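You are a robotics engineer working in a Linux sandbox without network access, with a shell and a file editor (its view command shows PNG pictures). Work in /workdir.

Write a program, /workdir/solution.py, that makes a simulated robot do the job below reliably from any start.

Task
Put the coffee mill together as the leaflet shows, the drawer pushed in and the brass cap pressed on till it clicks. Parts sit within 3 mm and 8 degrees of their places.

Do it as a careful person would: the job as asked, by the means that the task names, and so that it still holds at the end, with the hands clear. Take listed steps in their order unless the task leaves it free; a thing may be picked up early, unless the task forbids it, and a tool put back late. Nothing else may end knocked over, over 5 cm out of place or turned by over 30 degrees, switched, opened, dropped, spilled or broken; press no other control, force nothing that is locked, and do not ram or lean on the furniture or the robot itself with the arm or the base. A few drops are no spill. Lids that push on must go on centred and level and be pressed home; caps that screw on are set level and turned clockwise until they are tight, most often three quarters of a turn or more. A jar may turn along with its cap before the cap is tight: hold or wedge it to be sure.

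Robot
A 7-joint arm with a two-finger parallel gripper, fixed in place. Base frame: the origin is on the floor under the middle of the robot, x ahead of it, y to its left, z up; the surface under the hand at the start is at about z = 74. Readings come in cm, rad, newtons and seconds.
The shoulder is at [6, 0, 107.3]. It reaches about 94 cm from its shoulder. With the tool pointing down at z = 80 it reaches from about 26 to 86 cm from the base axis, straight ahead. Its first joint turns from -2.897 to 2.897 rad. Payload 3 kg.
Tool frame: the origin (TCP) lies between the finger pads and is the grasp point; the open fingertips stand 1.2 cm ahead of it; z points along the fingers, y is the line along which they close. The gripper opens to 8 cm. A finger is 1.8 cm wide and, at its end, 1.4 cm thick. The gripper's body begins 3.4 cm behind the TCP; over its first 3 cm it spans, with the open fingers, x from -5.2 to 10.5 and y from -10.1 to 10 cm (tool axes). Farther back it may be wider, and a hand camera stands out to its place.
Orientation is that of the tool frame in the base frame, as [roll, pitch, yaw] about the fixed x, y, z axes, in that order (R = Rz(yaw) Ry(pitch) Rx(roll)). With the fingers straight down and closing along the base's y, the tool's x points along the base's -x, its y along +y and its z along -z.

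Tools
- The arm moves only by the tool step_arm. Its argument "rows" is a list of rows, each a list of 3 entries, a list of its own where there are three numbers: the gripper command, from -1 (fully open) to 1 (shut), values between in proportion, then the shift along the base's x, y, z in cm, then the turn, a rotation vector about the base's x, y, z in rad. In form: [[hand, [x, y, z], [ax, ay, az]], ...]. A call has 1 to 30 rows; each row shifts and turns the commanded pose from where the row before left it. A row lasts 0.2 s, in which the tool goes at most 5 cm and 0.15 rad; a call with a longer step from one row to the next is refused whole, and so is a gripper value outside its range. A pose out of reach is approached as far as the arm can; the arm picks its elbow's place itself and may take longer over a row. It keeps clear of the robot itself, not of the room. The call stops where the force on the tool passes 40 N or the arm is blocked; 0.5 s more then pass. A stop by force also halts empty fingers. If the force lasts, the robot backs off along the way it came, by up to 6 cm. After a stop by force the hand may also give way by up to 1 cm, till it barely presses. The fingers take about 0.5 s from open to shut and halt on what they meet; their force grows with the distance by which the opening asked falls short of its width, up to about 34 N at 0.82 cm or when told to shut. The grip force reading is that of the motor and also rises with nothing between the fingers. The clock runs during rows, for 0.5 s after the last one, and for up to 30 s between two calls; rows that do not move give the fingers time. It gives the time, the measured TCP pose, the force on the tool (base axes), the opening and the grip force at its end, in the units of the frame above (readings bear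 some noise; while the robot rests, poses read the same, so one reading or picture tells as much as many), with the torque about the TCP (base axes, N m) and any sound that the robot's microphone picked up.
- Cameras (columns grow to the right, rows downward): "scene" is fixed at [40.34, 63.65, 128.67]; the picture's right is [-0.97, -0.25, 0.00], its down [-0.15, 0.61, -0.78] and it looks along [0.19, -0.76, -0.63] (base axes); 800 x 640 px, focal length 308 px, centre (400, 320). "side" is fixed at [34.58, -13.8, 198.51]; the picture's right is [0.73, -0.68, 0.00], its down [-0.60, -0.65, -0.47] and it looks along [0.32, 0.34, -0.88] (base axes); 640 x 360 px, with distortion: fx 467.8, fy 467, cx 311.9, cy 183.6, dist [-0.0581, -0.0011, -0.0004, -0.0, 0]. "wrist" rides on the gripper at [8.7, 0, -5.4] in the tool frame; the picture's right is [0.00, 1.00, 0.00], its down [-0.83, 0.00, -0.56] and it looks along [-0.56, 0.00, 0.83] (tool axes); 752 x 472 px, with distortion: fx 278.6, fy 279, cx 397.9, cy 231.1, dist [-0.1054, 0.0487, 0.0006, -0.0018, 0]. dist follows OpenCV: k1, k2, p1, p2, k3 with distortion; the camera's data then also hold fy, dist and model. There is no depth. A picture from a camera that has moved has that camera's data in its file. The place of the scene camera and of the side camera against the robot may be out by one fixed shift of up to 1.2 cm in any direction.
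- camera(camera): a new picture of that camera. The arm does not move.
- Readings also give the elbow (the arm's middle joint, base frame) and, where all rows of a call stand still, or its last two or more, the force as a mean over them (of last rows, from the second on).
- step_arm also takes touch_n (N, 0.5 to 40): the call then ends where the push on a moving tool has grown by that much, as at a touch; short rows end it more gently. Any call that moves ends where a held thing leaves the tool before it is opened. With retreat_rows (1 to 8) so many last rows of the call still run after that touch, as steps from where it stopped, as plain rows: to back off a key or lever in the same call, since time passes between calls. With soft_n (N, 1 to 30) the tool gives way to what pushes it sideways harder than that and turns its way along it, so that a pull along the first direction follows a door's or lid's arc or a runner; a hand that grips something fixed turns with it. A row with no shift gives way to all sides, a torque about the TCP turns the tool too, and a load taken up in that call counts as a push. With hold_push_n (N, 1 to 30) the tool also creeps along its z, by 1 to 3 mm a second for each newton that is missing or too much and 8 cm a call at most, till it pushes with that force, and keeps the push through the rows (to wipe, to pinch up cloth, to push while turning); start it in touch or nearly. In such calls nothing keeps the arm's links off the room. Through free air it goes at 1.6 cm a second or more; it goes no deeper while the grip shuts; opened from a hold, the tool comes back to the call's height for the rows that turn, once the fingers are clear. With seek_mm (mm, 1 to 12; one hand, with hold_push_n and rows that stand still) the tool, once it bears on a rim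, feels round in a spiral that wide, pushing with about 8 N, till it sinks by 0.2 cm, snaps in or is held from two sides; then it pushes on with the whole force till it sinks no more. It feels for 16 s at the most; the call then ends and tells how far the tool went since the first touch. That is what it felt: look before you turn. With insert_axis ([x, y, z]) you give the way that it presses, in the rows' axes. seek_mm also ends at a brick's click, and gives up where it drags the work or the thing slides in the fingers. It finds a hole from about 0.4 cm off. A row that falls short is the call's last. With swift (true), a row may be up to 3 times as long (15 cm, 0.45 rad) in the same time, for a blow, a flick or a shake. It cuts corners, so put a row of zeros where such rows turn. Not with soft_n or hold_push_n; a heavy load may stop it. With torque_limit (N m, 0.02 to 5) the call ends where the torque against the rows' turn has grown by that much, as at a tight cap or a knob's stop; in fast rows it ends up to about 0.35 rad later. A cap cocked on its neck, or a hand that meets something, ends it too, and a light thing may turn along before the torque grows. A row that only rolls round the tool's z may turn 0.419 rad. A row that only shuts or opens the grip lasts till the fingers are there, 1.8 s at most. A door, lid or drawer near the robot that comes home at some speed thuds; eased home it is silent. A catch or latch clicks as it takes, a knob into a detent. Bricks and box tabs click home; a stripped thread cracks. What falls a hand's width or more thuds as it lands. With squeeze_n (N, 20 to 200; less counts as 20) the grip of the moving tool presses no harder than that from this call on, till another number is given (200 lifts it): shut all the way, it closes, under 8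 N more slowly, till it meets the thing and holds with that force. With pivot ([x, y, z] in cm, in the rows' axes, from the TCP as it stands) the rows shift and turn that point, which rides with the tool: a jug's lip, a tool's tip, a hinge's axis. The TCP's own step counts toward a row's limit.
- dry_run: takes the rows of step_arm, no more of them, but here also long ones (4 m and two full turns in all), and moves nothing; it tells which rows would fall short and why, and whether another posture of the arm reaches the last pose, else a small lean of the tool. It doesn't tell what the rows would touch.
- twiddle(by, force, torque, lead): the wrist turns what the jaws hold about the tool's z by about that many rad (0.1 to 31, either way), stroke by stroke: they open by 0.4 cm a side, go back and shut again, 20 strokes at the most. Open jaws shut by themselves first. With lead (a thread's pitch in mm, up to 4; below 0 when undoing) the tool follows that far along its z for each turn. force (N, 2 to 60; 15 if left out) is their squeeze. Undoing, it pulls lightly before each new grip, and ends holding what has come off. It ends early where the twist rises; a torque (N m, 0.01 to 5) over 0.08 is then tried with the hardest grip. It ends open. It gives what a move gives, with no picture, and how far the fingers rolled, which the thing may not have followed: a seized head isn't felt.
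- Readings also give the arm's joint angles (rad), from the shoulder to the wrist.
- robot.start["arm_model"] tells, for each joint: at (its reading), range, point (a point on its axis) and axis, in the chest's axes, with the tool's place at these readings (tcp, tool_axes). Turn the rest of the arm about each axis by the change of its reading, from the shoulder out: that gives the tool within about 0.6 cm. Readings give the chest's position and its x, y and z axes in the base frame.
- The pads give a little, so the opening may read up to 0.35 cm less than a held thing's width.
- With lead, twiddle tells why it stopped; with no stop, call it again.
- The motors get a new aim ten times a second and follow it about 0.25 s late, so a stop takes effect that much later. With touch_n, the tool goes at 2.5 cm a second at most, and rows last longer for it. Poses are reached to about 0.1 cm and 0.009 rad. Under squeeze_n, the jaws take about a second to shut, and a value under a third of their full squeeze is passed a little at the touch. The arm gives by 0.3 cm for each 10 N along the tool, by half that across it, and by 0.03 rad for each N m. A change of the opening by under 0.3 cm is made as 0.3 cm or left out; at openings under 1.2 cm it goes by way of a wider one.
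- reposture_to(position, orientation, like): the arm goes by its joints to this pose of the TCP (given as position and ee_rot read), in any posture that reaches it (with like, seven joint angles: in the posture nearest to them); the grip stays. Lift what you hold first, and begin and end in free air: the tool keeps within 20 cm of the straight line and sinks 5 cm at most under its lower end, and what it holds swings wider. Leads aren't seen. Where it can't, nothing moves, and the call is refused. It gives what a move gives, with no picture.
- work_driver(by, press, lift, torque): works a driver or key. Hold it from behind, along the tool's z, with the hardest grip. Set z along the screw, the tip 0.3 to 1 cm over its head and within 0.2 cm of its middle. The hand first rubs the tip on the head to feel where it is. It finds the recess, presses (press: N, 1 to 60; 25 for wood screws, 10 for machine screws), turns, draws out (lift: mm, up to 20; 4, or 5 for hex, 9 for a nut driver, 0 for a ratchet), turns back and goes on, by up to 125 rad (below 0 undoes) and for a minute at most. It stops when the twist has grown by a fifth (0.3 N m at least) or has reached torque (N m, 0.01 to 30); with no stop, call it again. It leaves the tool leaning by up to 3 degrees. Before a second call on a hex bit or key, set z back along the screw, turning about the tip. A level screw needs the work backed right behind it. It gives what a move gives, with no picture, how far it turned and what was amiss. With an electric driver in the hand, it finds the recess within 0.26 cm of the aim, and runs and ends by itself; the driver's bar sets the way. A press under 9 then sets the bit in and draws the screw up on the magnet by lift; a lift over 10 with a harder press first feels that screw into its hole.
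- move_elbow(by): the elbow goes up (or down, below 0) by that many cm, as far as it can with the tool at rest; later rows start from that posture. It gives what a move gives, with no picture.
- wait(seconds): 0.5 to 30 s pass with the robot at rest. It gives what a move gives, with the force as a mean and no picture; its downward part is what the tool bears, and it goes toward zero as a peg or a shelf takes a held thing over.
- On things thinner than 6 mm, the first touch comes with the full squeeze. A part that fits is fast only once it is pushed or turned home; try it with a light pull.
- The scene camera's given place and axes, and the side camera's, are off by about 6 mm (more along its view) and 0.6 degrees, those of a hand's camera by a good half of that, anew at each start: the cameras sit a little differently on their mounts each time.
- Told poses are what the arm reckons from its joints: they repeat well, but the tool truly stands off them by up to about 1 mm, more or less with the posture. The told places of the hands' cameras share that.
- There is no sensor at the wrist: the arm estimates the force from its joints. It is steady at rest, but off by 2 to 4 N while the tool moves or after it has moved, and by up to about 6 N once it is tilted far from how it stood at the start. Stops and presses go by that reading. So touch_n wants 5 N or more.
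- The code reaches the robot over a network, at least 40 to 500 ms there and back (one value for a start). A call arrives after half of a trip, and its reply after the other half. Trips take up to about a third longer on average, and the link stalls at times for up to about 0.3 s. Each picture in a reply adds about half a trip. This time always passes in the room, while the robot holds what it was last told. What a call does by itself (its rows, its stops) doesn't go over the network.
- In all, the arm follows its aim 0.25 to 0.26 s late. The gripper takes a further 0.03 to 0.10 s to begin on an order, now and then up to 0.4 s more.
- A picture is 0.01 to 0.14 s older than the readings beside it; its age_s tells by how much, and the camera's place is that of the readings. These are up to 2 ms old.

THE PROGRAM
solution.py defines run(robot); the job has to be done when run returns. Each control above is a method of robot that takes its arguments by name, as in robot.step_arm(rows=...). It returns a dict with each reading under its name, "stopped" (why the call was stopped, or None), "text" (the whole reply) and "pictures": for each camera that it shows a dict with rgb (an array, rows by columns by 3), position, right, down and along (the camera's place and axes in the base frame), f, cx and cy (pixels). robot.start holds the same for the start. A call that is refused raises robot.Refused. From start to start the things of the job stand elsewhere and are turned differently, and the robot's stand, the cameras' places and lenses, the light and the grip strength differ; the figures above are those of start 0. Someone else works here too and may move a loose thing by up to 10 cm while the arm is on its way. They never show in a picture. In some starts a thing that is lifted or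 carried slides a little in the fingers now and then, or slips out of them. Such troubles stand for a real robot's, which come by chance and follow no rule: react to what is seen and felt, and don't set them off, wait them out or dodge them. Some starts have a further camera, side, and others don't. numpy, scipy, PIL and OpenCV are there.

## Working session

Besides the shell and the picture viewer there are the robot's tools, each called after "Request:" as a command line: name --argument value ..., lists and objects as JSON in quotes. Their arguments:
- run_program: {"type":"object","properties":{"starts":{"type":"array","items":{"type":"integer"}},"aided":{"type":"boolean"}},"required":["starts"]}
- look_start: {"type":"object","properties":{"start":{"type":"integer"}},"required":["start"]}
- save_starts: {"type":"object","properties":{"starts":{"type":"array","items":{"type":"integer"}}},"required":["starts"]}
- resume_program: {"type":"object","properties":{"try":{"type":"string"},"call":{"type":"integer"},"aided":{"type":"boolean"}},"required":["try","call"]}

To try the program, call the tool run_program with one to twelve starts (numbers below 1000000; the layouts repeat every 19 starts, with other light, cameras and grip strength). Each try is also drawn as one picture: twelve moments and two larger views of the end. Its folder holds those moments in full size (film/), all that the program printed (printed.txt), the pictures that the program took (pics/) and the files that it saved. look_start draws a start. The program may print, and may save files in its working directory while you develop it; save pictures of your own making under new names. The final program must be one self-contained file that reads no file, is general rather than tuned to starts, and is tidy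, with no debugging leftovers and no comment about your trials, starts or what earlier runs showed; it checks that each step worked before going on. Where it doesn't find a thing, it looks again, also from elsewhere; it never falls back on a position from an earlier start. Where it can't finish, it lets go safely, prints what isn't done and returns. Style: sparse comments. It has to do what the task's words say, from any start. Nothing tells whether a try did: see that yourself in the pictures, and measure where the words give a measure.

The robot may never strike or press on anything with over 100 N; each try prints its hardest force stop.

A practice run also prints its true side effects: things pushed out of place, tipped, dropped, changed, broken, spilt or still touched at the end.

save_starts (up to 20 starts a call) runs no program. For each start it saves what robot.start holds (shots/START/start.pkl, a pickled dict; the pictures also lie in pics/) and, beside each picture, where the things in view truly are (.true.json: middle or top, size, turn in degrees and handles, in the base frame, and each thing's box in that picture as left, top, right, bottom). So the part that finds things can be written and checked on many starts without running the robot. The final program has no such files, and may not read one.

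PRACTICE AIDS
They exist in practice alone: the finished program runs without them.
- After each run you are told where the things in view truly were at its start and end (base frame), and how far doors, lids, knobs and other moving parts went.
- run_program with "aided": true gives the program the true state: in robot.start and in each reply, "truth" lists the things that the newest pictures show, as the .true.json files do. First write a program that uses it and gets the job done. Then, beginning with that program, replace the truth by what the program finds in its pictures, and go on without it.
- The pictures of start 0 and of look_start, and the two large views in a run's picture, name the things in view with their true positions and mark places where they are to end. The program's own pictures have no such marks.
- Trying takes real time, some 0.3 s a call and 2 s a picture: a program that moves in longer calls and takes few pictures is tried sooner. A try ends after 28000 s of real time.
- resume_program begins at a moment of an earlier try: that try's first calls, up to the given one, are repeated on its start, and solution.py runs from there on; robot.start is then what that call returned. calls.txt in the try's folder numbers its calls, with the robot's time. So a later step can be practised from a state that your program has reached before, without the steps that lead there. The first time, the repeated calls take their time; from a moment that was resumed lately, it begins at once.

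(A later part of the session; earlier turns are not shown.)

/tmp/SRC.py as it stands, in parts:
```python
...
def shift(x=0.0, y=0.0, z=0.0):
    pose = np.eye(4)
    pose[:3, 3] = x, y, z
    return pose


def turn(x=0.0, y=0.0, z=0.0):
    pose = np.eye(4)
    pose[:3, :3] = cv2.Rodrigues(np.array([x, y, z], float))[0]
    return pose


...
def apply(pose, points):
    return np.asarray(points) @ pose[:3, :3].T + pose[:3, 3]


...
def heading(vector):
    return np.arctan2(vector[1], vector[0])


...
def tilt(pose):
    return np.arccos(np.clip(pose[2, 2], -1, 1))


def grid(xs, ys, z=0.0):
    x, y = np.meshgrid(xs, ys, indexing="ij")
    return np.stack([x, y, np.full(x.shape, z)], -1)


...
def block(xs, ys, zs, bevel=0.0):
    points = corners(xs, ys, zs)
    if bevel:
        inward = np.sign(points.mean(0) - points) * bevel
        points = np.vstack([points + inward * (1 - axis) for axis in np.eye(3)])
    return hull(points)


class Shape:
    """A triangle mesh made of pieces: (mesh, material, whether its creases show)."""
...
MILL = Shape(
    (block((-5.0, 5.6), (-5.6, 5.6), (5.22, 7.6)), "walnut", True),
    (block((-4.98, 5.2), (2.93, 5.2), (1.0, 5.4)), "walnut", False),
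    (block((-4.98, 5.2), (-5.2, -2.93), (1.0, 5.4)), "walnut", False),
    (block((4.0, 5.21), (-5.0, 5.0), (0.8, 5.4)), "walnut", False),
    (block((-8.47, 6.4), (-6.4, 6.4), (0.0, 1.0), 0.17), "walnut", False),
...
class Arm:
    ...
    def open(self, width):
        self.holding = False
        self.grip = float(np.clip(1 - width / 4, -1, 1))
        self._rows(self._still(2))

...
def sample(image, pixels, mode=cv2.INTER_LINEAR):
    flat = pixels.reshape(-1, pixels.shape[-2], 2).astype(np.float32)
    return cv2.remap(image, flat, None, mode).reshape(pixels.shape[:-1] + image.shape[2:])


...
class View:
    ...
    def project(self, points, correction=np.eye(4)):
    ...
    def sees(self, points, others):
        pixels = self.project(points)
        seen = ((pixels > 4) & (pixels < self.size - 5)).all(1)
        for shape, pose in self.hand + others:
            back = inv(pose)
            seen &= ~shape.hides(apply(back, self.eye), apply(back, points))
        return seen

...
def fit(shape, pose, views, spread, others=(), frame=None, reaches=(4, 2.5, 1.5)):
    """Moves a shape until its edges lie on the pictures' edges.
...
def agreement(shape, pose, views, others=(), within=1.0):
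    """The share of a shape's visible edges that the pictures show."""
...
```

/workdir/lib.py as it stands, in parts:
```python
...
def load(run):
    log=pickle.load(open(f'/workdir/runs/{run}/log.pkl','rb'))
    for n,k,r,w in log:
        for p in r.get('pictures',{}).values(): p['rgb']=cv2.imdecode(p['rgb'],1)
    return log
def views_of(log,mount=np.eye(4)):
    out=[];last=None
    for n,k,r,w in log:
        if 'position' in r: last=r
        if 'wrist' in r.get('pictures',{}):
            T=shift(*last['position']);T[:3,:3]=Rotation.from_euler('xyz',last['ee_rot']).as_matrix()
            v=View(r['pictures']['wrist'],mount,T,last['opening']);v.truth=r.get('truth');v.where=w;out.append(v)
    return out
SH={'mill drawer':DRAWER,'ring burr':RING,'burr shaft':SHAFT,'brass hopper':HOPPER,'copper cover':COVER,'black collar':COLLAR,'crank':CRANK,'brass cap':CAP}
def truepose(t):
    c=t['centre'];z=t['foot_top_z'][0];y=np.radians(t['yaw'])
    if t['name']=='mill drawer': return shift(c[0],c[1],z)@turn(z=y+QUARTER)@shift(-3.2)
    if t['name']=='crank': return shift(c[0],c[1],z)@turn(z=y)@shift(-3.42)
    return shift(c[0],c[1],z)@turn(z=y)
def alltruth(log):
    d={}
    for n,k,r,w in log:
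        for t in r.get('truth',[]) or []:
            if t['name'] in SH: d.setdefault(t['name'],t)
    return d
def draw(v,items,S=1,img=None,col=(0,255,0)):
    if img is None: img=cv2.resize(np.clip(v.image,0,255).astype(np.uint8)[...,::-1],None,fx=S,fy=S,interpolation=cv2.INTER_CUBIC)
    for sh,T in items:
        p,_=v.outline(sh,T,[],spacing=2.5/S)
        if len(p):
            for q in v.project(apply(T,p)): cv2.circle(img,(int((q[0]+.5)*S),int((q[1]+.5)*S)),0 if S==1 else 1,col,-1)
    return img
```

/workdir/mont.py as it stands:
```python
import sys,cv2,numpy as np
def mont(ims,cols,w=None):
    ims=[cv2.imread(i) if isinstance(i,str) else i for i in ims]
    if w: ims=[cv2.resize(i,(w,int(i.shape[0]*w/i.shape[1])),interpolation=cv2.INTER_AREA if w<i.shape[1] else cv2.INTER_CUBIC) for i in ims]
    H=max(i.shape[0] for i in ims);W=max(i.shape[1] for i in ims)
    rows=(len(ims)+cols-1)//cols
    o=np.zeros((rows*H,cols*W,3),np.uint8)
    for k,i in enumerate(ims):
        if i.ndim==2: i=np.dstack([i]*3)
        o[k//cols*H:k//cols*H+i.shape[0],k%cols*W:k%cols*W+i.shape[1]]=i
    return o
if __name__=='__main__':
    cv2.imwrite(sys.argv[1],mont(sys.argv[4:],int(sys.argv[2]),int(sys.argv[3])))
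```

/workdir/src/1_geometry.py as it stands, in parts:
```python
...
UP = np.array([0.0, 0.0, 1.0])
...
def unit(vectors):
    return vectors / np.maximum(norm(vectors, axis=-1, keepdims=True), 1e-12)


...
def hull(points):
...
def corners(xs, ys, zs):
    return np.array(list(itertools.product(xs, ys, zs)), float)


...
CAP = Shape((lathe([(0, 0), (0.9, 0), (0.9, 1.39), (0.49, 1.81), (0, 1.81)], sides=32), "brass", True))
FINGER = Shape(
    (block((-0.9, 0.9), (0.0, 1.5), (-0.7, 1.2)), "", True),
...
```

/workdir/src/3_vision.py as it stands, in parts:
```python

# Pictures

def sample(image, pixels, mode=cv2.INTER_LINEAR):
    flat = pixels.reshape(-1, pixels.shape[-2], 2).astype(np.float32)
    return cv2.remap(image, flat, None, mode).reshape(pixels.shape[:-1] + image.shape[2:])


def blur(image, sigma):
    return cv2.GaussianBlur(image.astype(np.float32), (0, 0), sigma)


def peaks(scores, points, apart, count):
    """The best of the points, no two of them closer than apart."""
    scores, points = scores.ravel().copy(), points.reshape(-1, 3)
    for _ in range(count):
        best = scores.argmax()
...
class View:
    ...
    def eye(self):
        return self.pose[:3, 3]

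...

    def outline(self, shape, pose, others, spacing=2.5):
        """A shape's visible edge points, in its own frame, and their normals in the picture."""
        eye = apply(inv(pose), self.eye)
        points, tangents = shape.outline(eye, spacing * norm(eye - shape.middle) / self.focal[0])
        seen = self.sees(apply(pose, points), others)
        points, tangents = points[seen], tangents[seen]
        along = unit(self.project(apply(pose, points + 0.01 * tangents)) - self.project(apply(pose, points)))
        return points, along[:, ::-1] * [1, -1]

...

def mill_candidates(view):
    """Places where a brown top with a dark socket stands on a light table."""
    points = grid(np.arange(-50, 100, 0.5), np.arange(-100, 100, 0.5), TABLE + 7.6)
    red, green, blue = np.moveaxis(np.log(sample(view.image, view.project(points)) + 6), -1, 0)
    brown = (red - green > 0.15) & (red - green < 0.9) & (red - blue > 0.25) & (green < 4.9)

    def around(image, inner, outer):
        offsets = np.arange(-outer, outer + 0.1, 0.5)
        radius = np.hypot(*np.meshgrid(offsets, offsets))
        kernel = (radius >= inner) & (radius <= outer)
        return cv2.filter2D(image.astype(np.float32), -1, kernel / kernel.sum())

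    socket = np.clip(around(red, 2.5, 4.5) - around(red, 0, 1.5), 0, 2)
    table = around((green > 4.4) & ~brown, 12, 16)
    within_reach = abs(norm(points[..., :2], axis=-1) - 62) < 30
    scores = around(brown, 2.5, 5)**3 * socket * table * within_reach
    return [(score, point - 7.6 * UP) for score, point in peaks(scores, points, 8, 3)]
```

View /workdir/v/a.png

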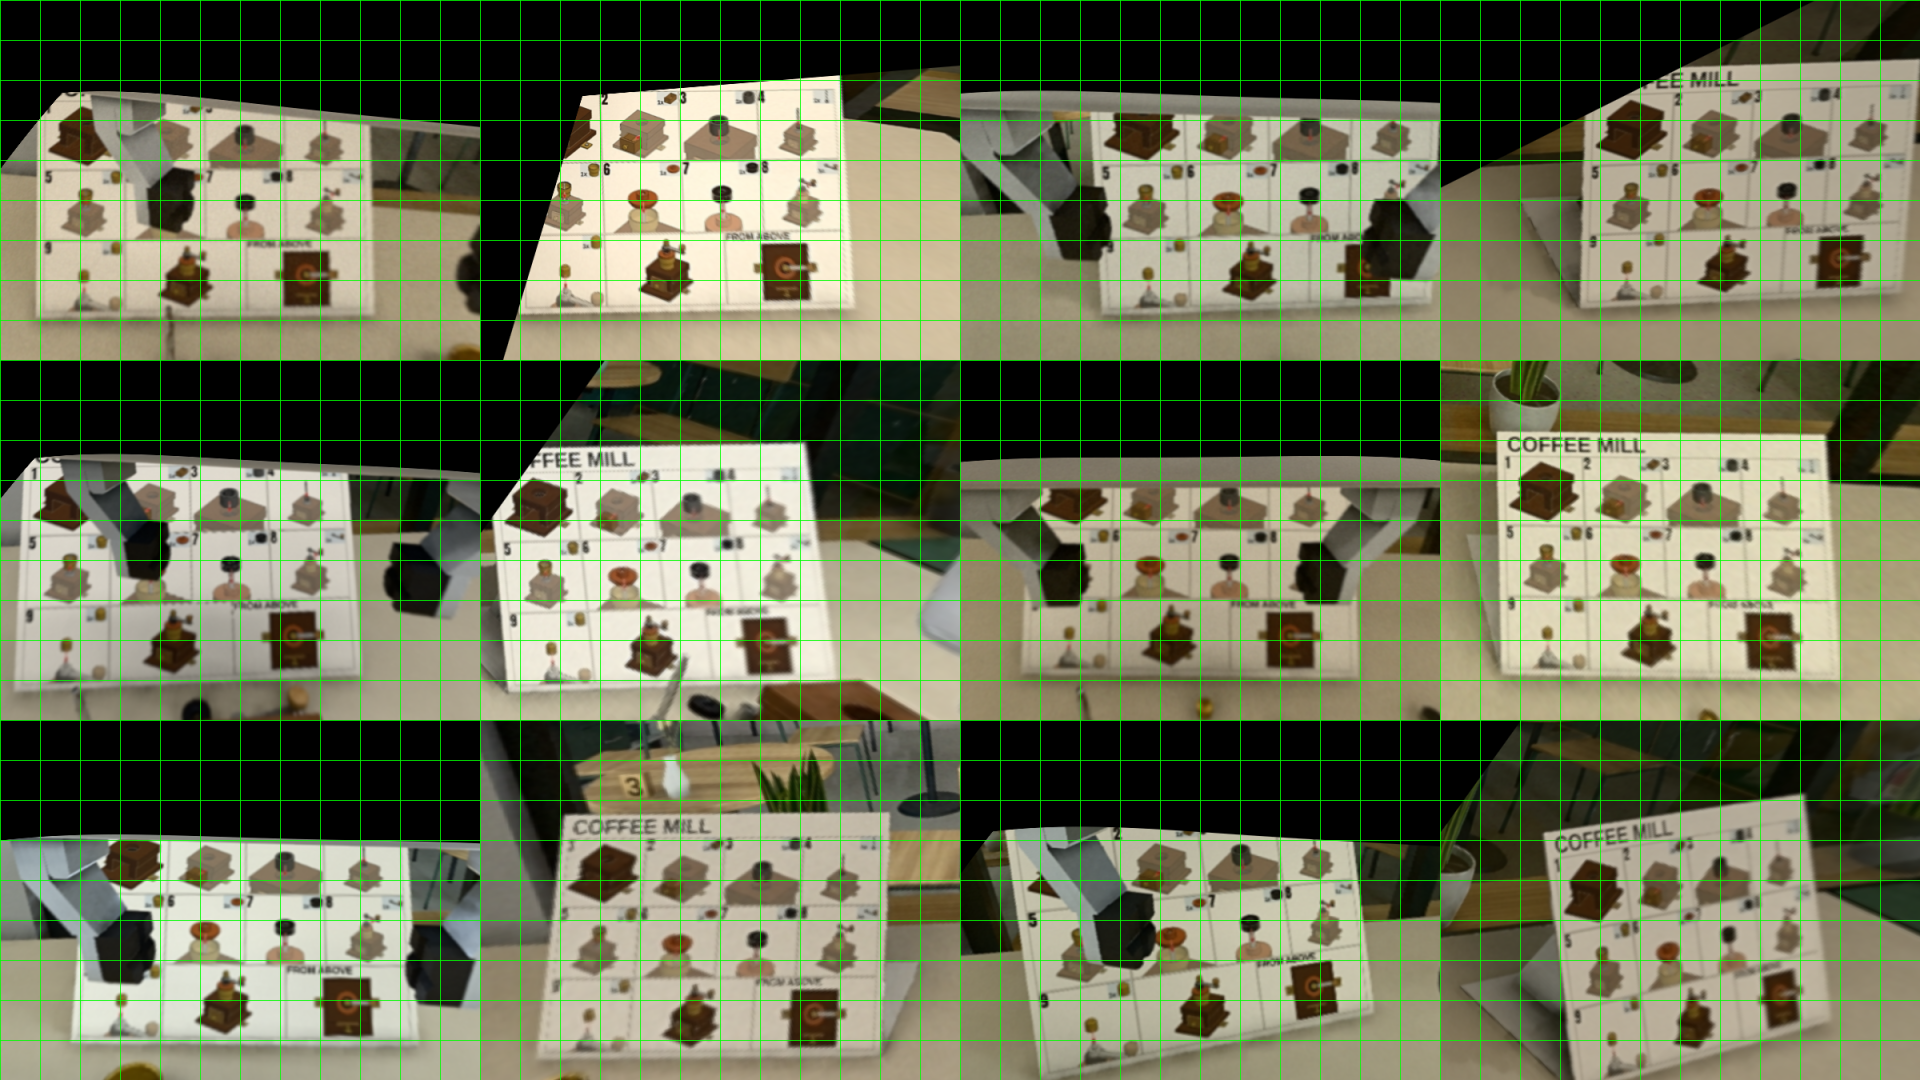

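Request:
run_program --starts '[10,11,12,13,14,15,16,17,18]' --aided true

```text
start 10: the program ran to its end; ended at 32 s after 18 calls; force stops 0; side effects: none; picture: runs/009_start10/film.png
truly, at the start (base frame, cm): mill drawer middle [56.1, 21.0, 76.0], turned -116.0 degrees; ring burr middle [70.0, 3.5, 75.3], turned -57.0 degrees; burr shaft middle [54.1, 9.3, 79.5], turned -118.0 degrees; brass hopper middle [60.0, -27.9, 76.3], turned 154.0 degrees; copper cover middle [49.9, -38.3, 75.0], turned 22.0 degrees; black collar middle [70.7, -22.6, 74.6], turned 123.0 degrees; crank middle [45.2, -6.2, 75.5], turned 146.0 degrees; brass cap middle [72.1, -15.9, 74.9], turned -136.0 degrees
truly, at the end (base frame, cm): mill drawer middle [56.1, 21.0, 76.0], turned -116.0 degrees; ring burr middle [70.0, 3.5, 75.3], turned -57.0 degrees; burr shaft middle [54.1, 9.3, 79.5], turned -118.0 degrees; brass hopper middle [60.0, -27.9, 76.3], turned 154.0 degrees; copper cover middle [49.9, -38.3, 75.0], turned 22.0 degrees; black collar middle [70.7, -22.6, 74.6], turned 123.0 degrees; crank middle [45.2, -6.2, 75.5], turned 146.0 degrees; brass cap middle [72.1, -15.9, 74.9], turned -136.0 degrees; leaflet middle [91.7, -21.1, 87.3], turned -98.0 degrees
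[0.75 0.76 0.75 0.35 0.47 0.48] [61.45 -9.05 74.  ] 0.07 [ 0.025  0.284 -0.161] [-0.0023 -0.0059 -0.0056] [0.76, 0.88, 0.85, 0.86, 0.81, 0.86, 0.81]
cpu 1

start 11: the program ran to its end; ended at 33 s after 19 calls; force stops 0; side effects: none; picture: runs/009_start11/film.png
truly, at the start (base frame, cm): mill drawer middle [37.3, 47.0, 76.0], turned 155.0 degrees; ring burr middle [50.1, 14.6, 75.3], turned 1.0 degrees; burr shaft middle [60.4, 42.2, 79.5], turned -81.0 degrees; brass hopper middle [58.6, 16.5, 76.3], turned -127.0 degrees; copper cover middle [70.6, 14.8, 75.0], turned -61.0 degrees; black collar middle [44.9, 18.6, 74.6], turned 179.0 degrees; crank middle [71.1, 24.7, 75.5], turned 128.0 degrees; brass cap middle [67.4, 2.1, 74.9], turned -180.0 degrees
truly, at the end (base frame, cm): mill drawer middle [37.3, 47.0, 76.0], turned 155.0 degrees; ring burr middle [50.1, 14.6, 75.3], turned 1.0 degrees; burr shaft middle [60.4, 42.2, 79.5], turned -81.0 degrees; brass hopper middle [58.6, 16.5, 76.3], turned -127.0 degrees; copper cover middle [70.6, 14.8, 75.0], turned -61.0 degrees; black collar middle [44.9, 18.6, 74.6], turned 179.0 degrees; crank middle [71.1, 24.7, 75.5], turned 128.0 degrees; brass cap middle [67.4, 2.1, 74.9], turned -180.0 degrees
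[0.83 0.82 0.82 0.49 0.43 0.49] [56.51 31.05 74.  ] -0.09 [0.263 0.066 0.398] [-0.0049 -0.0057 -0.0004] [0.86, 0.82, 0.84, 0.89, 0.86, 0.86, 0.84]
cpu 1

start 12: the program ran to its end; ended at 33 s after 18 calls; force stops 0; side effects: none; picture: runs/009_start12/film.png
truly, at the start (base frame, cm): mill drawer middle [57.1, 46.1, 76.0], turned -87.0 degrees; ring burr middle [33.9, 26.1, 75.3], turned -114.0 degrees; burr shaft middle [70.7, 13.6, 79.5], turned -73.0 degrees; brass hopper middle [48.8, -17.2, 76.3], turned -38.0 degrees; copper cover middle [62.6, -4.4, 75.0], turned 21.0 degrees; black collar middle [52.8, 25.8, 74.6], turned -125.0 degrees; crank middle [68.1, 5.7, 75.5], turned 42.0 degrees; brass cap middle [55.9, -5.7, 74.9], turned -23.0 degrees
truly, at the end (base frame, cm): mill drawer middle [57.1, 46.1, 76.0], turned -87.0 degrees; ring burr middle [33.9, 26.1, 75.3], turned -114.0 degrees; burr shaft middle [70.7, 13.6, 79.5], turned -73.0 degrees; brass hopper middle [48.8, -17.2, 76.3], turned -38.0 degrees; copper cover middle [62.6, -4.4, 75.0], turned 21.0 degrees; black collar middle [52.8, 25.8, 74.6], turned -125.0 degrees; crank middle [68.1, 5.7, 75.5], turned 42.0 degrees; brass cap middle [55.9, -5.7, 74.9], turned -23.0 degrees
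[0.78 0.79 0.79 0.35 0.41 0.33] [56.46 10.99 74.  ] -0.17 [0.289 0.166 0.28 ] [-0.0025  0.0054  0.0033] [0.78, 0.82, 0.79, 0.85, 0.84, 0.9, 0.75]
cpu 1

start 13: the program ran to its end; ended at 38 s after 18 calls; force stops 0; side effects: none; picture: runs/009_start13/film.png
truly, at the start (base frame, cm): mill drawer middle [67.7, 8.3, 76.0], turned -154.0 degrees; ring burr middle [54.5, -1.9, 75.3], turned -84.0 degrees; burr shaft middle [62.8, -7.2, 79.5], turned -116.0 degrees; brass hopper middle [77.3, -45.9, 76.3], turned 106.0 degrees; copper cover middle [41.1, -18.3, 75.0], turned 109.0 degrees; black collar middle [73.1, -32.3, 74.6], turned -54.0 degrees; crank middle [58.6, -33.9, 75.5], turned 12.0 degrees; brass cap middle [41.1, -48.7, 74.9], turned -85.0 degrees
truly, at the end (base frame, cm): mill drawer middle [67.7, 8.3, 76.0], turned -154.0 degrees; ring burr middle [54.5, -1.9, 75.3], turned -84.0 degrees; burr shaft middle [62.8, -7.2, 79.5], turned -116.0 degrees; brass hopper middle [77.3, -45.9, 76.3], turned 106.0 degrees; copper cover middle [41.1, -18.3, 75.0], turned 109.0 degrees; black collar middle [73.1, -32.3, 74.6], turned -54.0 degrees; crank middle [58.6, -33.9, 75.5], turned 12.0 degrees; brass cap middle [41.1, -48.7, 74.9], turned -85.0 degrees
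[0.81 0.8  0.8  0.35 0.37 0.39] [ 61.51 -18.99  74.  ] 0.1 [ 0.218  0.282 -0.376] [-0.004   0.0032 -0.0077] [0.81, 0.9, 0.83, 0.85, 0.88, 0.91, 0.9]
cpu 1

start 14: the program ran to its end; ended at 35 s after 18 calls; force stops 0; side effects: none; picture: runs/009_start14/film.png
truly, at the start (base frame, cm): mill drawer middle [35.6, 34.0, 76.0], turned -26.0 degrees; ring burr middle [51.3, 22.9, 75.3], turned -58.0 degrees; burr shaft middle [54.8, 29.0, 79.5], turned -63.0 degrees; brass hopper middle [66.4, 22.2, 76.3], turned -99.0 degrees; copper cover middle [40.7, 18.1, 75.0], turned -109.0 degrees; black collar middle [53.9, -13.8, 74.6], turned 154.0 degrees; crank middle [68.0, 11.6, 75.5], turned 66.0 degrees; brass cap middle [48.0, -0.4, 74.9], turned -55.0 degrees
truly, at the end (base frame, cm): mill drawer middle [35.6, 34.0, 76.0], turned -26.0 degrees; ring burr middle [51.3, 22.9, 75.3], turned -58.0 degrees; burr shaft middle [54.8, 29.0, 79.5], turned -63.0 degrees; brass hopper middle [66.4, 22.2, 76.3], turned -99.0 degrees; copper cover middle [40.7, 18.1, 75.0], turned -109.0 degrees; black collar middle [53.9, -13.8, 74.6], turned 154.0 degrees; crank middle [68.0, 11.6, 75.5], turned 66.0 degrees; brass cap middle [48.0, -0.4, 74.9], turned -55.0 degrees; leaflet middle [85.8, 6.1, 87.3], turned -96.0 degrees
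[0.75 0.75 0.4  0.75 0.49 0.36] [56.48 11.   74.  ] -0.14 [ 0.138 -0.195 -0.229] [-0.0092 -0.0026  0.0008] [0.77, 0.87, 0.84, 0.85, 0.81, 0.93, 0.78]
cpu 1

start 15: the program ran to its end; ended at 30 s after 18 calls; force stops 0; side effects: none; picture: runs/009_start15/film.png
truly, at the start (base frame, cm): mill drawer middle [52.8, 53.3, 76.0], turned 102.0 degrees; ring burr middle [72.9, 42.3, 75.3], turned 80.0 degrees; burr shaft middle [42.2, 42.2, 79.5], turned -57.0 degrees; brass hopper middle [83.6, 8.4, 76.3], turned -57.0 degrees; copper cover middle [53.3, 15.9, 75.0], turned 53.0 degrees; black collar middle [83.3, 22.1, 74.6], turned 23.0 degrees; crank middle [69.2, 30.0, 75.5], turned -60.0 degrees; brass cap middle [74.5, 21.2, 74.9], turned 8.0 degrees
truly, at the end (base frame, cm): mill drawer middle [52.8, 53.3, 76.0], turned 102.0 degrees; ring burr middle [72.9, 42.3, 75.3], turned 80.0 degrees; burr shaft middle [42.2, 42.2, 79.5], turned -57.0 degrees; brass hopper middle [83.6, 8.4, 76.3], turned -57.0 degrees; copper cover middle [53.3, 15.9, 75.0], turned 53.0 degrees; black collar middle [83.3, 22.1, 74.6], turned 23.0 degrees; crank middle [69.2, 30.0, 75.5], turned -60.0 degrees; brass cap middle [74.5, 21.2, 74.9], turned 8.0 degrees
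[0.83 0.84 0.84 0.37 0.84 0.36] [56.82 37.17 74.  ] 45.18 [-0.142 -0.22  -0.353] [-0.0047  0.0038 -0.0042] [0.83, 0.93, 0.82, 0.88, 0.75, 0.93, 0.76]
cpu 1

start 16: the program ran to its end; ended at 30 s after 18 calls; force stops 0; side effects: none; picture: runs/009_start16/film.png
truly, at the start (base frame, cm): mill drawer middle [45.8, 62.6, 76.0], turned 134.0 degrees; ring burr middle [40.4, 44.0, 75.3], turned 7.0 degrees; burr shaft middle [51.1, 49.1, 79.5], turned -68.0 degrees; brass hopper middle [71.0, 28.7, 76.3], turned -41.0 degrees; copper cover middle [78.9, 15.3, 75.0], turned -70.0 degrees; black collar middle [47.3, 24.5, 74.6], turned -60.0 degrees; crank middle [65.4, 18.5, 75.5], turned 74.0 degrees; brass cap middle [43.8, 29.8, 74.9], turned -99.0 degrees
truly, at the end (base frame, cm): mill drawer middle [45.8, 62.6, 76.0], turned 134.0 degrees; ring burr middle [40.4, 44.0, 75.3], turned 7.0 degrees; burr shaft middle [51.1, 49.1, 79.5], turned -68.0 degrees; brass hopper middle [71.0, 28.7, 76.3], turned -41.0 degrees; copper cover middle [78.9, 15.3, 75.0], turned -70.0 degrees; black collar middle [47.3, 24.5, 74.6], turned -60.0 degrees; crank middle [65.4, 18.5, 75.5], turned 74.0 degrees; brass cap middle [43.8, 29.8, 74.9], turned -99.0 degrees; leaflet middle [83.1, 45.5, 87.3], turned -55.0 degrees
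[0.8  0.45 0.79 0.37 0.8  0.4 ] [56.93 37.1  74.  ] 45.26 [-0.161 -0.059  0.007] [-0.0047  0.0073 -0.002 ] [0.81, 0.86, 0.78, 0.84, 0.75, 0.89, 0.72]
cpu 1

start 17: the program ran to its end; ended at 34 s after 18 calls; force stops 0; side effects: none; picture: runs/009_start17/film.png
truly, at the start (base frame, cm): mill drawer middle [45.4, 19.8, 76.0], turned -156.0 degrees; ring burr middle [44.0, -4.4, 75.3], turned 66.0 degrees; burr shaft middle [65.4, 7.7, 79.5], turned -89.0 degrees; brass hopper middle [71.4, -29.9, 76.3], turned -42.0 degrees; copper cover middle [50.7, 3.0, 75.0], turned 93.0 degrees; black collar middle [38.5, -16.1, 74.6], turned -141.0 degrees; crank middle [58.1, -22.5, 75.5], turned 134.0 degrees; brass cap middle [77.1, -12.6, 74.9], turned -128.0 degrees
truly, at the end (base frame, cm): mill drawer middle [45.4, 19.8, 76.0], turned -156.0 degrees; ring burr middle [44.0, -4.4, 75.3], turned 66.0 degrees; burr shaft middle [65.4, 7.7, 79.5], turned -89.0 degrees; brass hopper middle [71.4, -29.9, 76.3], turned -42.0 degrees; copper cover middle [50.7, 3.0, 75.0], turned 93.0 degrees; black collar middle [38.5, -16.1, 74.6], turned -141.0 degrees; crank middle [58.1, -22.5, 75.5], turned 134.0 degrees; brass cap middle [77.1, -12.6, 74.9], turned -128.0 degrees
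[0.83 0.82 0.83 0.41 0.4  0.35] [61.46 -8.98 74.  ] -0.28 [ 0.469  0.21  -0.359] [-0.0075 -0.0065  0.0091] [0.85, 0.86, 0.84, 0.89, 0.81, 0.88, 0.81]
cpu 1

start 18: the program ran to its end; ended at 24 s after 19 calls; force stops 0; side effects: none; picture: runs/009_start18/film.png
truly, at the start (base frame, cm): mill drawer middle [9.2, 76.6, 76.0], turned -80.0 degrees; ring burr middle [-11.0, 75.6, 75.3], turned -1.0 degrees; burr shaft middle [3.8, 67.1, 79.5], turned -17.0 degrees; brass hopper middle [47.3, 59.0, 76.3], turned -109.0 degrees; copper cover middle [7.2, 52.8, 75.0], turned 142.0 degrees; black collar middle [26.6, 48.8, 74.6], turned -109.0 degrees; crank middle [23.2, 78.0, 75.5], turned -4.0 degrees; brass cap middle [9.9, 44.5, 74.9], turned -61.0 degrees
truly, at the end (base frame, cm): mill drawer middle [9.2, 76.6, 76.0], turned -80.0 degrees; ring burr middle [-11.0, 75.6, 75.3], turned -1.0 degrees; burr shaft middle [3.8, 67.1, 79.5], turned -17.0 degrees; brass hopper middle [47.3, 59.0, 76.3], turned -109.0 degrees; copper cover middle [7.2, 52.8, 75.0], turned 142.0 degrees; black collar middle [26.6, 48.8, 74.6], turned -109.0 degrees; crank middle [23.2, 78.0, 75.5], turned -4.0 degrees; brass cap middle [9.9, 44.5, 74.9], turned -61.0 degrees
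[0.81 0.82 0.5  0.5  0.82 0.53] [18.99 62.15 74.  ] 89.97 [ 0.037  0.117 -0.107] [-0.0059 -0.0015 -0.0051] [0.82, 0.8, 0.79, 0.81, 0.8, 0.78, 0.78]
cpu 1
```

```bash
cd /workdir && cat > t1.py <<'E'
from lib import *
def board(W,H): return Shape((block((0,H),(-W/2,W/2),(-0.3,0)),'paper',False),spacing=1.5)
for run,c,yaw in (('009_start10',(91.7,-21.1),-8),('009_start14',(85.8,6.1),-6),('009_start16',(83.1,45.5),35),('008_start5',(92.8,-10.1),-5)):
    log=load(run)
    _,M,mount=[k for n,k,r,w in log if n=='note'][0]
    V=views_of(log,mount)
    T=shift(*c,87.3)@turn(z=np.radians(yaw))@turn(y=-np.radians(61))@shift(-15)
    for W,H in ((41.5,30),(42,30),(42.5,30),(42,30.6),(42,29.4)):
        B=board(W,H)
        F,_=fit(B,T,V,(1,1,1,0.0,.1,.05),[(MILL,M)],frame=T@shift(15)@turn(y=np.radians(61)),reaches=(12,8,6,4,2.5,1.5))
        print(run,W,H,(inv(M)@F)[:3,3],np.degrees([tilt(F),heading(F[:,0])]),apply(F,[H/2,0,0]),round(agreement(B,F,V,[(MILL,M)]),2))
    v=V[1];L=np.log(v.image+8)
    g=apply(M,grid(np.arange(-22,14,2.),np.arange(-40,41,2.)).reshape(-1,3));g=g[v.sees(g,[(MILL,M)])]
    t=np.median(sample(L,v.project(g)),0)
    P=apply(F,B.skin);P=P[v.sees(P,[])];c=sample(L,v.project(P))-t;d=np.c_[c[:,1],c[:,0]-c[:,1],c[:,1]-c[:,2]]
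    print(*[np.percentile(d[:,i],[3,16,50,70,84,97]).round(2) for i in range(3)])
E
python3 t1.py
```

```text
009_start10 41.5 30 [ 20.939 -11.215   1.453] [55.542 -7.341] [ 90.824 -21.322  87.819] 0.72
009_start10 42 30 [ 21.018 -10.867   1.41 ] [59.735 -7.732] [ 89.977 -20.907  88.363] 0.79
009_start10 42.5 30 [ 21.163 -11.081   1.248] [59.243 -7.372] [ 90.239 -21.087  88.136] 0.75
009_start10 42 30.6 [ 21.012 -10.863   1.413] [59.699 -7.741] [ 90.128 -20.925  88.621] 0.79
009_start10 42 29.4 [ 21.013 -10.864   1.413] [59.812 -7.752] [ 89.805 -20.884  88.118] 0.79
[-1.31 -0.39  0.22  0.26  0.28  0.3 ] [-0.05 -0.04 -0.03 -0.02  0.09  0.42] [-0.1  -0.09 -0.08 -0.07  0.03  0.49]
009_start14 41.5 30 [20.442 -4.105  0.978] [57.93  -5.373] [84.845  6.102 87.69 ] 0.66
009_start14 42 30 [20.1   -3.982  1.304] [60.271 -5.865] [83.974  6.211 88.33 ] 0.79
009_start14 42.5 30 [20.251 -4.138  1.161] [59.605 -5.481] [84.279  6.09  88.099] 0.75
009_start14 42 30.6 [20.099 -3.986  1.307] [60.256 -5.857] [84.124  6.193 88.591] 0.8
009_start14 42 29.4 [20.1   -3.982  1.305] [60.272 -5.864] [83.826  6.226 88.07 ] 0.8
[-1.5  -0.5   0.13  0.18  0.21  0.24] [-0.04 -0.04 -0.03  0.    0.1   0.43] [-0.09 -0.09 -0.08 -0.04  0.06  0.64]
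009_start16 41.5 30 [ 15.413 -11.751   1.238] [58.987 35.859] [82.389 44.305 88.094] 0.68
009_start16 42 30 [ 15.347 -11.023   1.407] [59.899 35.435] [81.691 44.605 88.385] 0.74
009_start16 42.5 30 [ 15.481 -11.218   1.25 ] [59.296 35.855] [82.003 44.688 88.148] 0.68
009_start16 42 30.6 [ 15.359 -11.015   1.386] [60.042 35.386] [81.794 44.681 88.642] 0.74
009_start16 42 29.4 [ 15.326 -11.038   1.442] [59.574 35.547] [81.616 44.546 88.118] 0.74
[-1.3  -0.36  0.19  0.26  0.3   0.37] [-0.04 -0.04 -0.03 -0.01  0.09  0.39] [-0.1  -0.09 -0.09 -0.07  0.03  0.46]
008_start5 41.5 30 [22.17  -0.234  1.367] [59.339 -4.069] [91.304 -9.746 88.27 ] 0.74
008_start5 42 30 [22.05  -0.443  1.43 ] [59.752 -4.599] [ 91.085 -10.019  88.389] 0.76
008_start5 42.5 30 [22.219 -0.669  1.274] [59.365 -4.023] [ 91.347 -10.175  88.181] 0.69
008_start5 42 30.6 [22.062 -0.447  1.422] [59.802 -4.563] [ 91.236 -10.028  88.647] 0.75
008_start5 42 29.4 [22.053 -0.441  1.432] [59.769 -4.596] [ 90.933 -10.004  88.134] 0.75
[-1.43 -0.48  0.15  0.19  0.21  0.23] [-0.04 -0.03 -0.03 -0.    0.09  0.39] [-0.08 -0.07 -0.06 -0.03  0.07  0.52]
```

```bash
cd /workdir && python3 - <<'E'
import re
p='src/1_geometry.py';s=open(p).read()
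s=s.replace('''FINGER = Shape(''','''LEAFLET = Shape(
    (hull(apply(shift(z=1.35) @ turn(y=-np.pi / 3), corners((0, 29.7), (-21, 21), (-0.2, 0)))), "paper", False),
    spacing=1.0,
)
FINGER = Shape(''')
open(p,'w').write(s)
p='src/3_vision.py';s=open(p).read()
s=s.replace('''# Pictures

''','''# Pictures

# Middle and half range of log green, log red/green and log green/blue, relative to the table's.
COLOURS = {
    "copper": ((-0.9, 0.72, 0.8), (1.2, 0.33, 0.8)),
    "oak": ((-1.05, 0.28, 0.75), (1.0, 0.14, 0.6)),
    "brass": ((-0.6, 0.2, 1.3), (0.95, 0.17, 0.85)),
    "beech": ((-0.6, 0.2, 0.5), (0.7, 0.1, 0.45)),
    "iron": ((-1.15, 0.0, 0.1), (0.7, 0.12, 0.4)),
    "black": ((-1.9, 0.03, 0.05), (1.0, 0.17, 0.45)),
    "paper": ((0.2, -0.035, -0.11), (0.55, 0.05, 0.075)),
}


''')
s=s.replace('''    def outline(self, shape, pose, others, spacing=2.5):''','''    def uncovered(self, others):
        """1 where neither the hand nor one of the others shows."""
        mask = np.ones(self.image.shape[:2], np.float32)
        for shape, pose in self.hand + others:
            points = apply(pose, shape.cloud)
            points = points[unit(points - self.eye) @ self.pose[:3, 2] > 0.4]
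            if len(points) > 2:
                cv2.fillConvexPoly(mask, cv2.convexHull(self.project(points).astype(np.int32)), 0)
        return cv2.erode(mask, np.ones((7, 7)))

    def balance(self, table_points, others):
        """Rates each pixel for each material, by its colour against the table's."""
        red, green, blue = np.moveaxis(np.log(self.image + 8), -1, 0)
        colour = np.dstack([green, red - green, green - blue])
        pixels = self.project(table_points)
        bare = sample(self.uncovered(others), pixels) > 0.99
        colour -= np.median(sample(colour, pixels)[bare] if bare.sum() > 50 else colour.reshape(-1, 3), 0)
        self.likeness = {name: np.exp(-np.square(np.square((colour - np.float32(middle)) / np.float32(half))).sum(2))
                         for name, (middle, half) in COLOURS.items()}
        around = np.log(cv2.medianBlur(self.image[..., 1].astype(np.uint8), 61) + np.float32(8))
        grey = (abs(colour[..., 1]) < 0.12) & (abs(colour[..., 2]) < 0.35)
        self.likeness["steel"] = np.clip(abs(green - around) / 0.3 - 0.2, 0, 1) * grey

    def outline(self, shape, pose, others, spacing=2.5):''')
s=s.replace('''def mill_candidates(view):''','''def colour_match(shape, pose, offsets, views, masks, count=40):
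    """How well the pictures' colours suit the shape, at the pose shifted by each offset."""
    coloured = np.flatnonzero(shape.skin_materials != "")[:count]
    points, materials = apply(pose, shape.skin[coloured]), shape.skin_materials[coloured]
    votes, seen = np.zeros(len(offsets)), np.full(len(offsets), 0.15 * count * len(views)**0.5)
    for view, mask in zip(views, masks):
        for material in set(materials):
            pixels = view.project(offsets[:, None] + points[materials == material])
            weight = sample(mask, pixels)
            votes += (weight * sample(view.likeness[material], pixels)).sum(1)
            seen += weight.sum(1)
    return votes / seen


def search(shape, poses, places, views, others, tries=4):
    """The best rated way for the shape to stand at one of the places in one of the poses."""
    masks = [view.uncovered(others) for view in views]
    scores = np.array([colour_match(shape, pose, places, views, masks) for pose in poses])
    guesses = [(score, shift(*place) @ pose) for pose, row in zip(poses, scores)
               for score, place in peaks(row, places, 1.5, tries)]
    best = 0.0, None
    for _, pose in sorted(guesses, key=lambda guess: -guess[0])[:tries + len(poses) // 4]:
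        pose, _ = fit(shape, pose, views, ON_TABLE, others, reaches=(8, 5, 3, 1.5))
        rating = agreement(shape, pose, views, others) * colour_match(shape, pose, np.zeros((1, 3)), views, masks)[0]
        if rating > best[0]:
            best = rating, pose
    return best


def mill_candidates(view):''')
s=s.replace('''def sample(image''','''ON_TABLE = (1, 1, 0, 0, 0, 0.2)


def sample(image''').replace('''}


ON_TABLE''','''}
ON_TABLE''')
open(p,'w').write(s)
E
cat >> lib.py <<'E'
def survey(s):
    log=load(f'{"008" if s<10 else "009"}_start{s}')
    _,M,mount=[k for n,k,r,w in log if n=='note'][0]
    return log,M,mount,views_of(log,mount)[1:],alltruth(log)
E
cat > t1.py <<'E'
from lib import *
import time
res={}
for s in map(int,sys.argv[1:]):
    t0=time.time()
    log,M,mount,V,tr=survey(s)
    area=apply(M,grid(np.arange(-32,26,.5),np.arange(-52,52,.5)))
    others=[(MILL,M)]
    for v in V: v.balance(area[20:-20:3,20:-20:3].reshape(-1,3),others)
    t1=time.time()
    y0=heading(M[:,0])
    r,L=search(LEAFLET,[turn(z=y0+a) for a in np.arange(-.3,.31,.05)],apply(M,grid(np.arange(10,32,1.),np.arange(-24,24.1,1.5))).reshape(-1,3),V,others)
    print(s,'leaflet',round(r,2),(inv(M)@L)[:2,3],round(np.degrees(heading((inv(M)@L)[:,0])),1),round(t1-t0,1),round(time.time()-t1,1))
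    others.append((LEAFLET,L))
    for name in ('copper cover','mill drawer','brass hopper','ring burr','crank','black collar','brass cap','burr shaft'):
        t1=time.time();sh=SH[name]
        masks=[v.uncovered(others) for v in V]
        votes=seen=0
        for v,m in zip(V,masks):
            px=v.project(area+0.7*UP);w=sample(m,px)
            votes=votes+w*sample(np.max([v.likeness[k] for k in set(sh.skin_materials)-{''}],0),px);seen=seen+w
        occ=blur(votes/(seen+.3),1)
        ok=cv2.dilate((occ>0.4).astype(np.uint8),np.ones((7,7)))>0
        poses=[turn(z=a)@shift(*-sh.middle*[1,1,0]) for a in (np.arange(24)*np.pi/12 if name in('crank','mill drawer') else [0])]
        r,T=search(sh,poses,area[ok],V,others)
        e=inv(truepose(tr[name]))@T if name in tr else np.eye(4)*np.nan
        print('   ',name.split()[-1],ok.sum(),round(r,2),e[:2,3].round(2),round(np.degrees(heading(e[:,0]))) if len(poses)>1 else '',round(time.time()-t1,1),end=';')
        others.append((sh,T))
    print()
    pickle.dump((M,L,{n:truepose(t) for n,t in tr.items()}),open(f'v/lay{s}.pkl','wb'))
E
python3 t1.py 0 4
```

```text
0 leaflet 0.15 [20.637 13.724] 1.5 1.0 1.0
    cover 266 0.45 [ 0.01 -0.06]  0.4;    drawer 1431 0.48 [ 0.15 -0.06] 0 2.2;    hopper 522 0.55 [-0.05 -0.03]  0.4;    burr 736 0.59 [0.04 0.04]  0.5;    crank 1924 0.38 [-0.06  0.07] 0 2.3;    collar 212 0.55 [ 0.01 -0.04]  0.4;    cap 80 0.42 [-0.01 -0.01]  0.4;    shaft 1247 0.33 [-0.05  0.03]  0.6;
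4 leaflet 0.13 [17.836 17.906] -13.7 0.9 1.0
    cover 640 0.57 [-0.05  0.11]  0.4;    drawer 1372 0.29 [ 8.12 -0.07] 180 1.9;    hopper 557 0.59 [-0.19 -0.03]  0.5;    burr 1045 0.22 [0.19 0.69]  0.5;    crank 1796 0.26 [31.46 -6.13] -18 2.3;    collar 331 0.7 [ 0.01 -0.04]  0.4;    cap 79 0.41 [ 0.12 -0.08]  0.4;    shaft 1464 0.59 [0.05 0.06]  0.6;
```

```bash
cd /workdir && cat > t2.py <<'E'
from lib import *
s=int(sys.argv[1])
log,M,mount,V,tr=survey(s)
M,L,P=pickle.load(open(f'v/lay{s}.pkl','rb'))
area=apply(M,grid(np.arange(-32,26,.5),np.arange(-52,52,.5)))
ims=[]
for v in V:
    ims.append(draw(v,[(LEAFLET,L)]+[(SH[n],T) for n,T in P.items()]))
v=V[0];v.balance(area[20:-20:3,20:-20:3].reshape(-1,3),[(MILL,M)])
ims.append((np.dstack([v.likeness['paper'],v.likeness['steel'],1-v.uncovered([(MILL,M)])])*255).astype(np.uint8))
cv2.imwrite('v/a.png',mont(ims,4,500))
E
python3 t2.py 4
```

```text
(no output)
```

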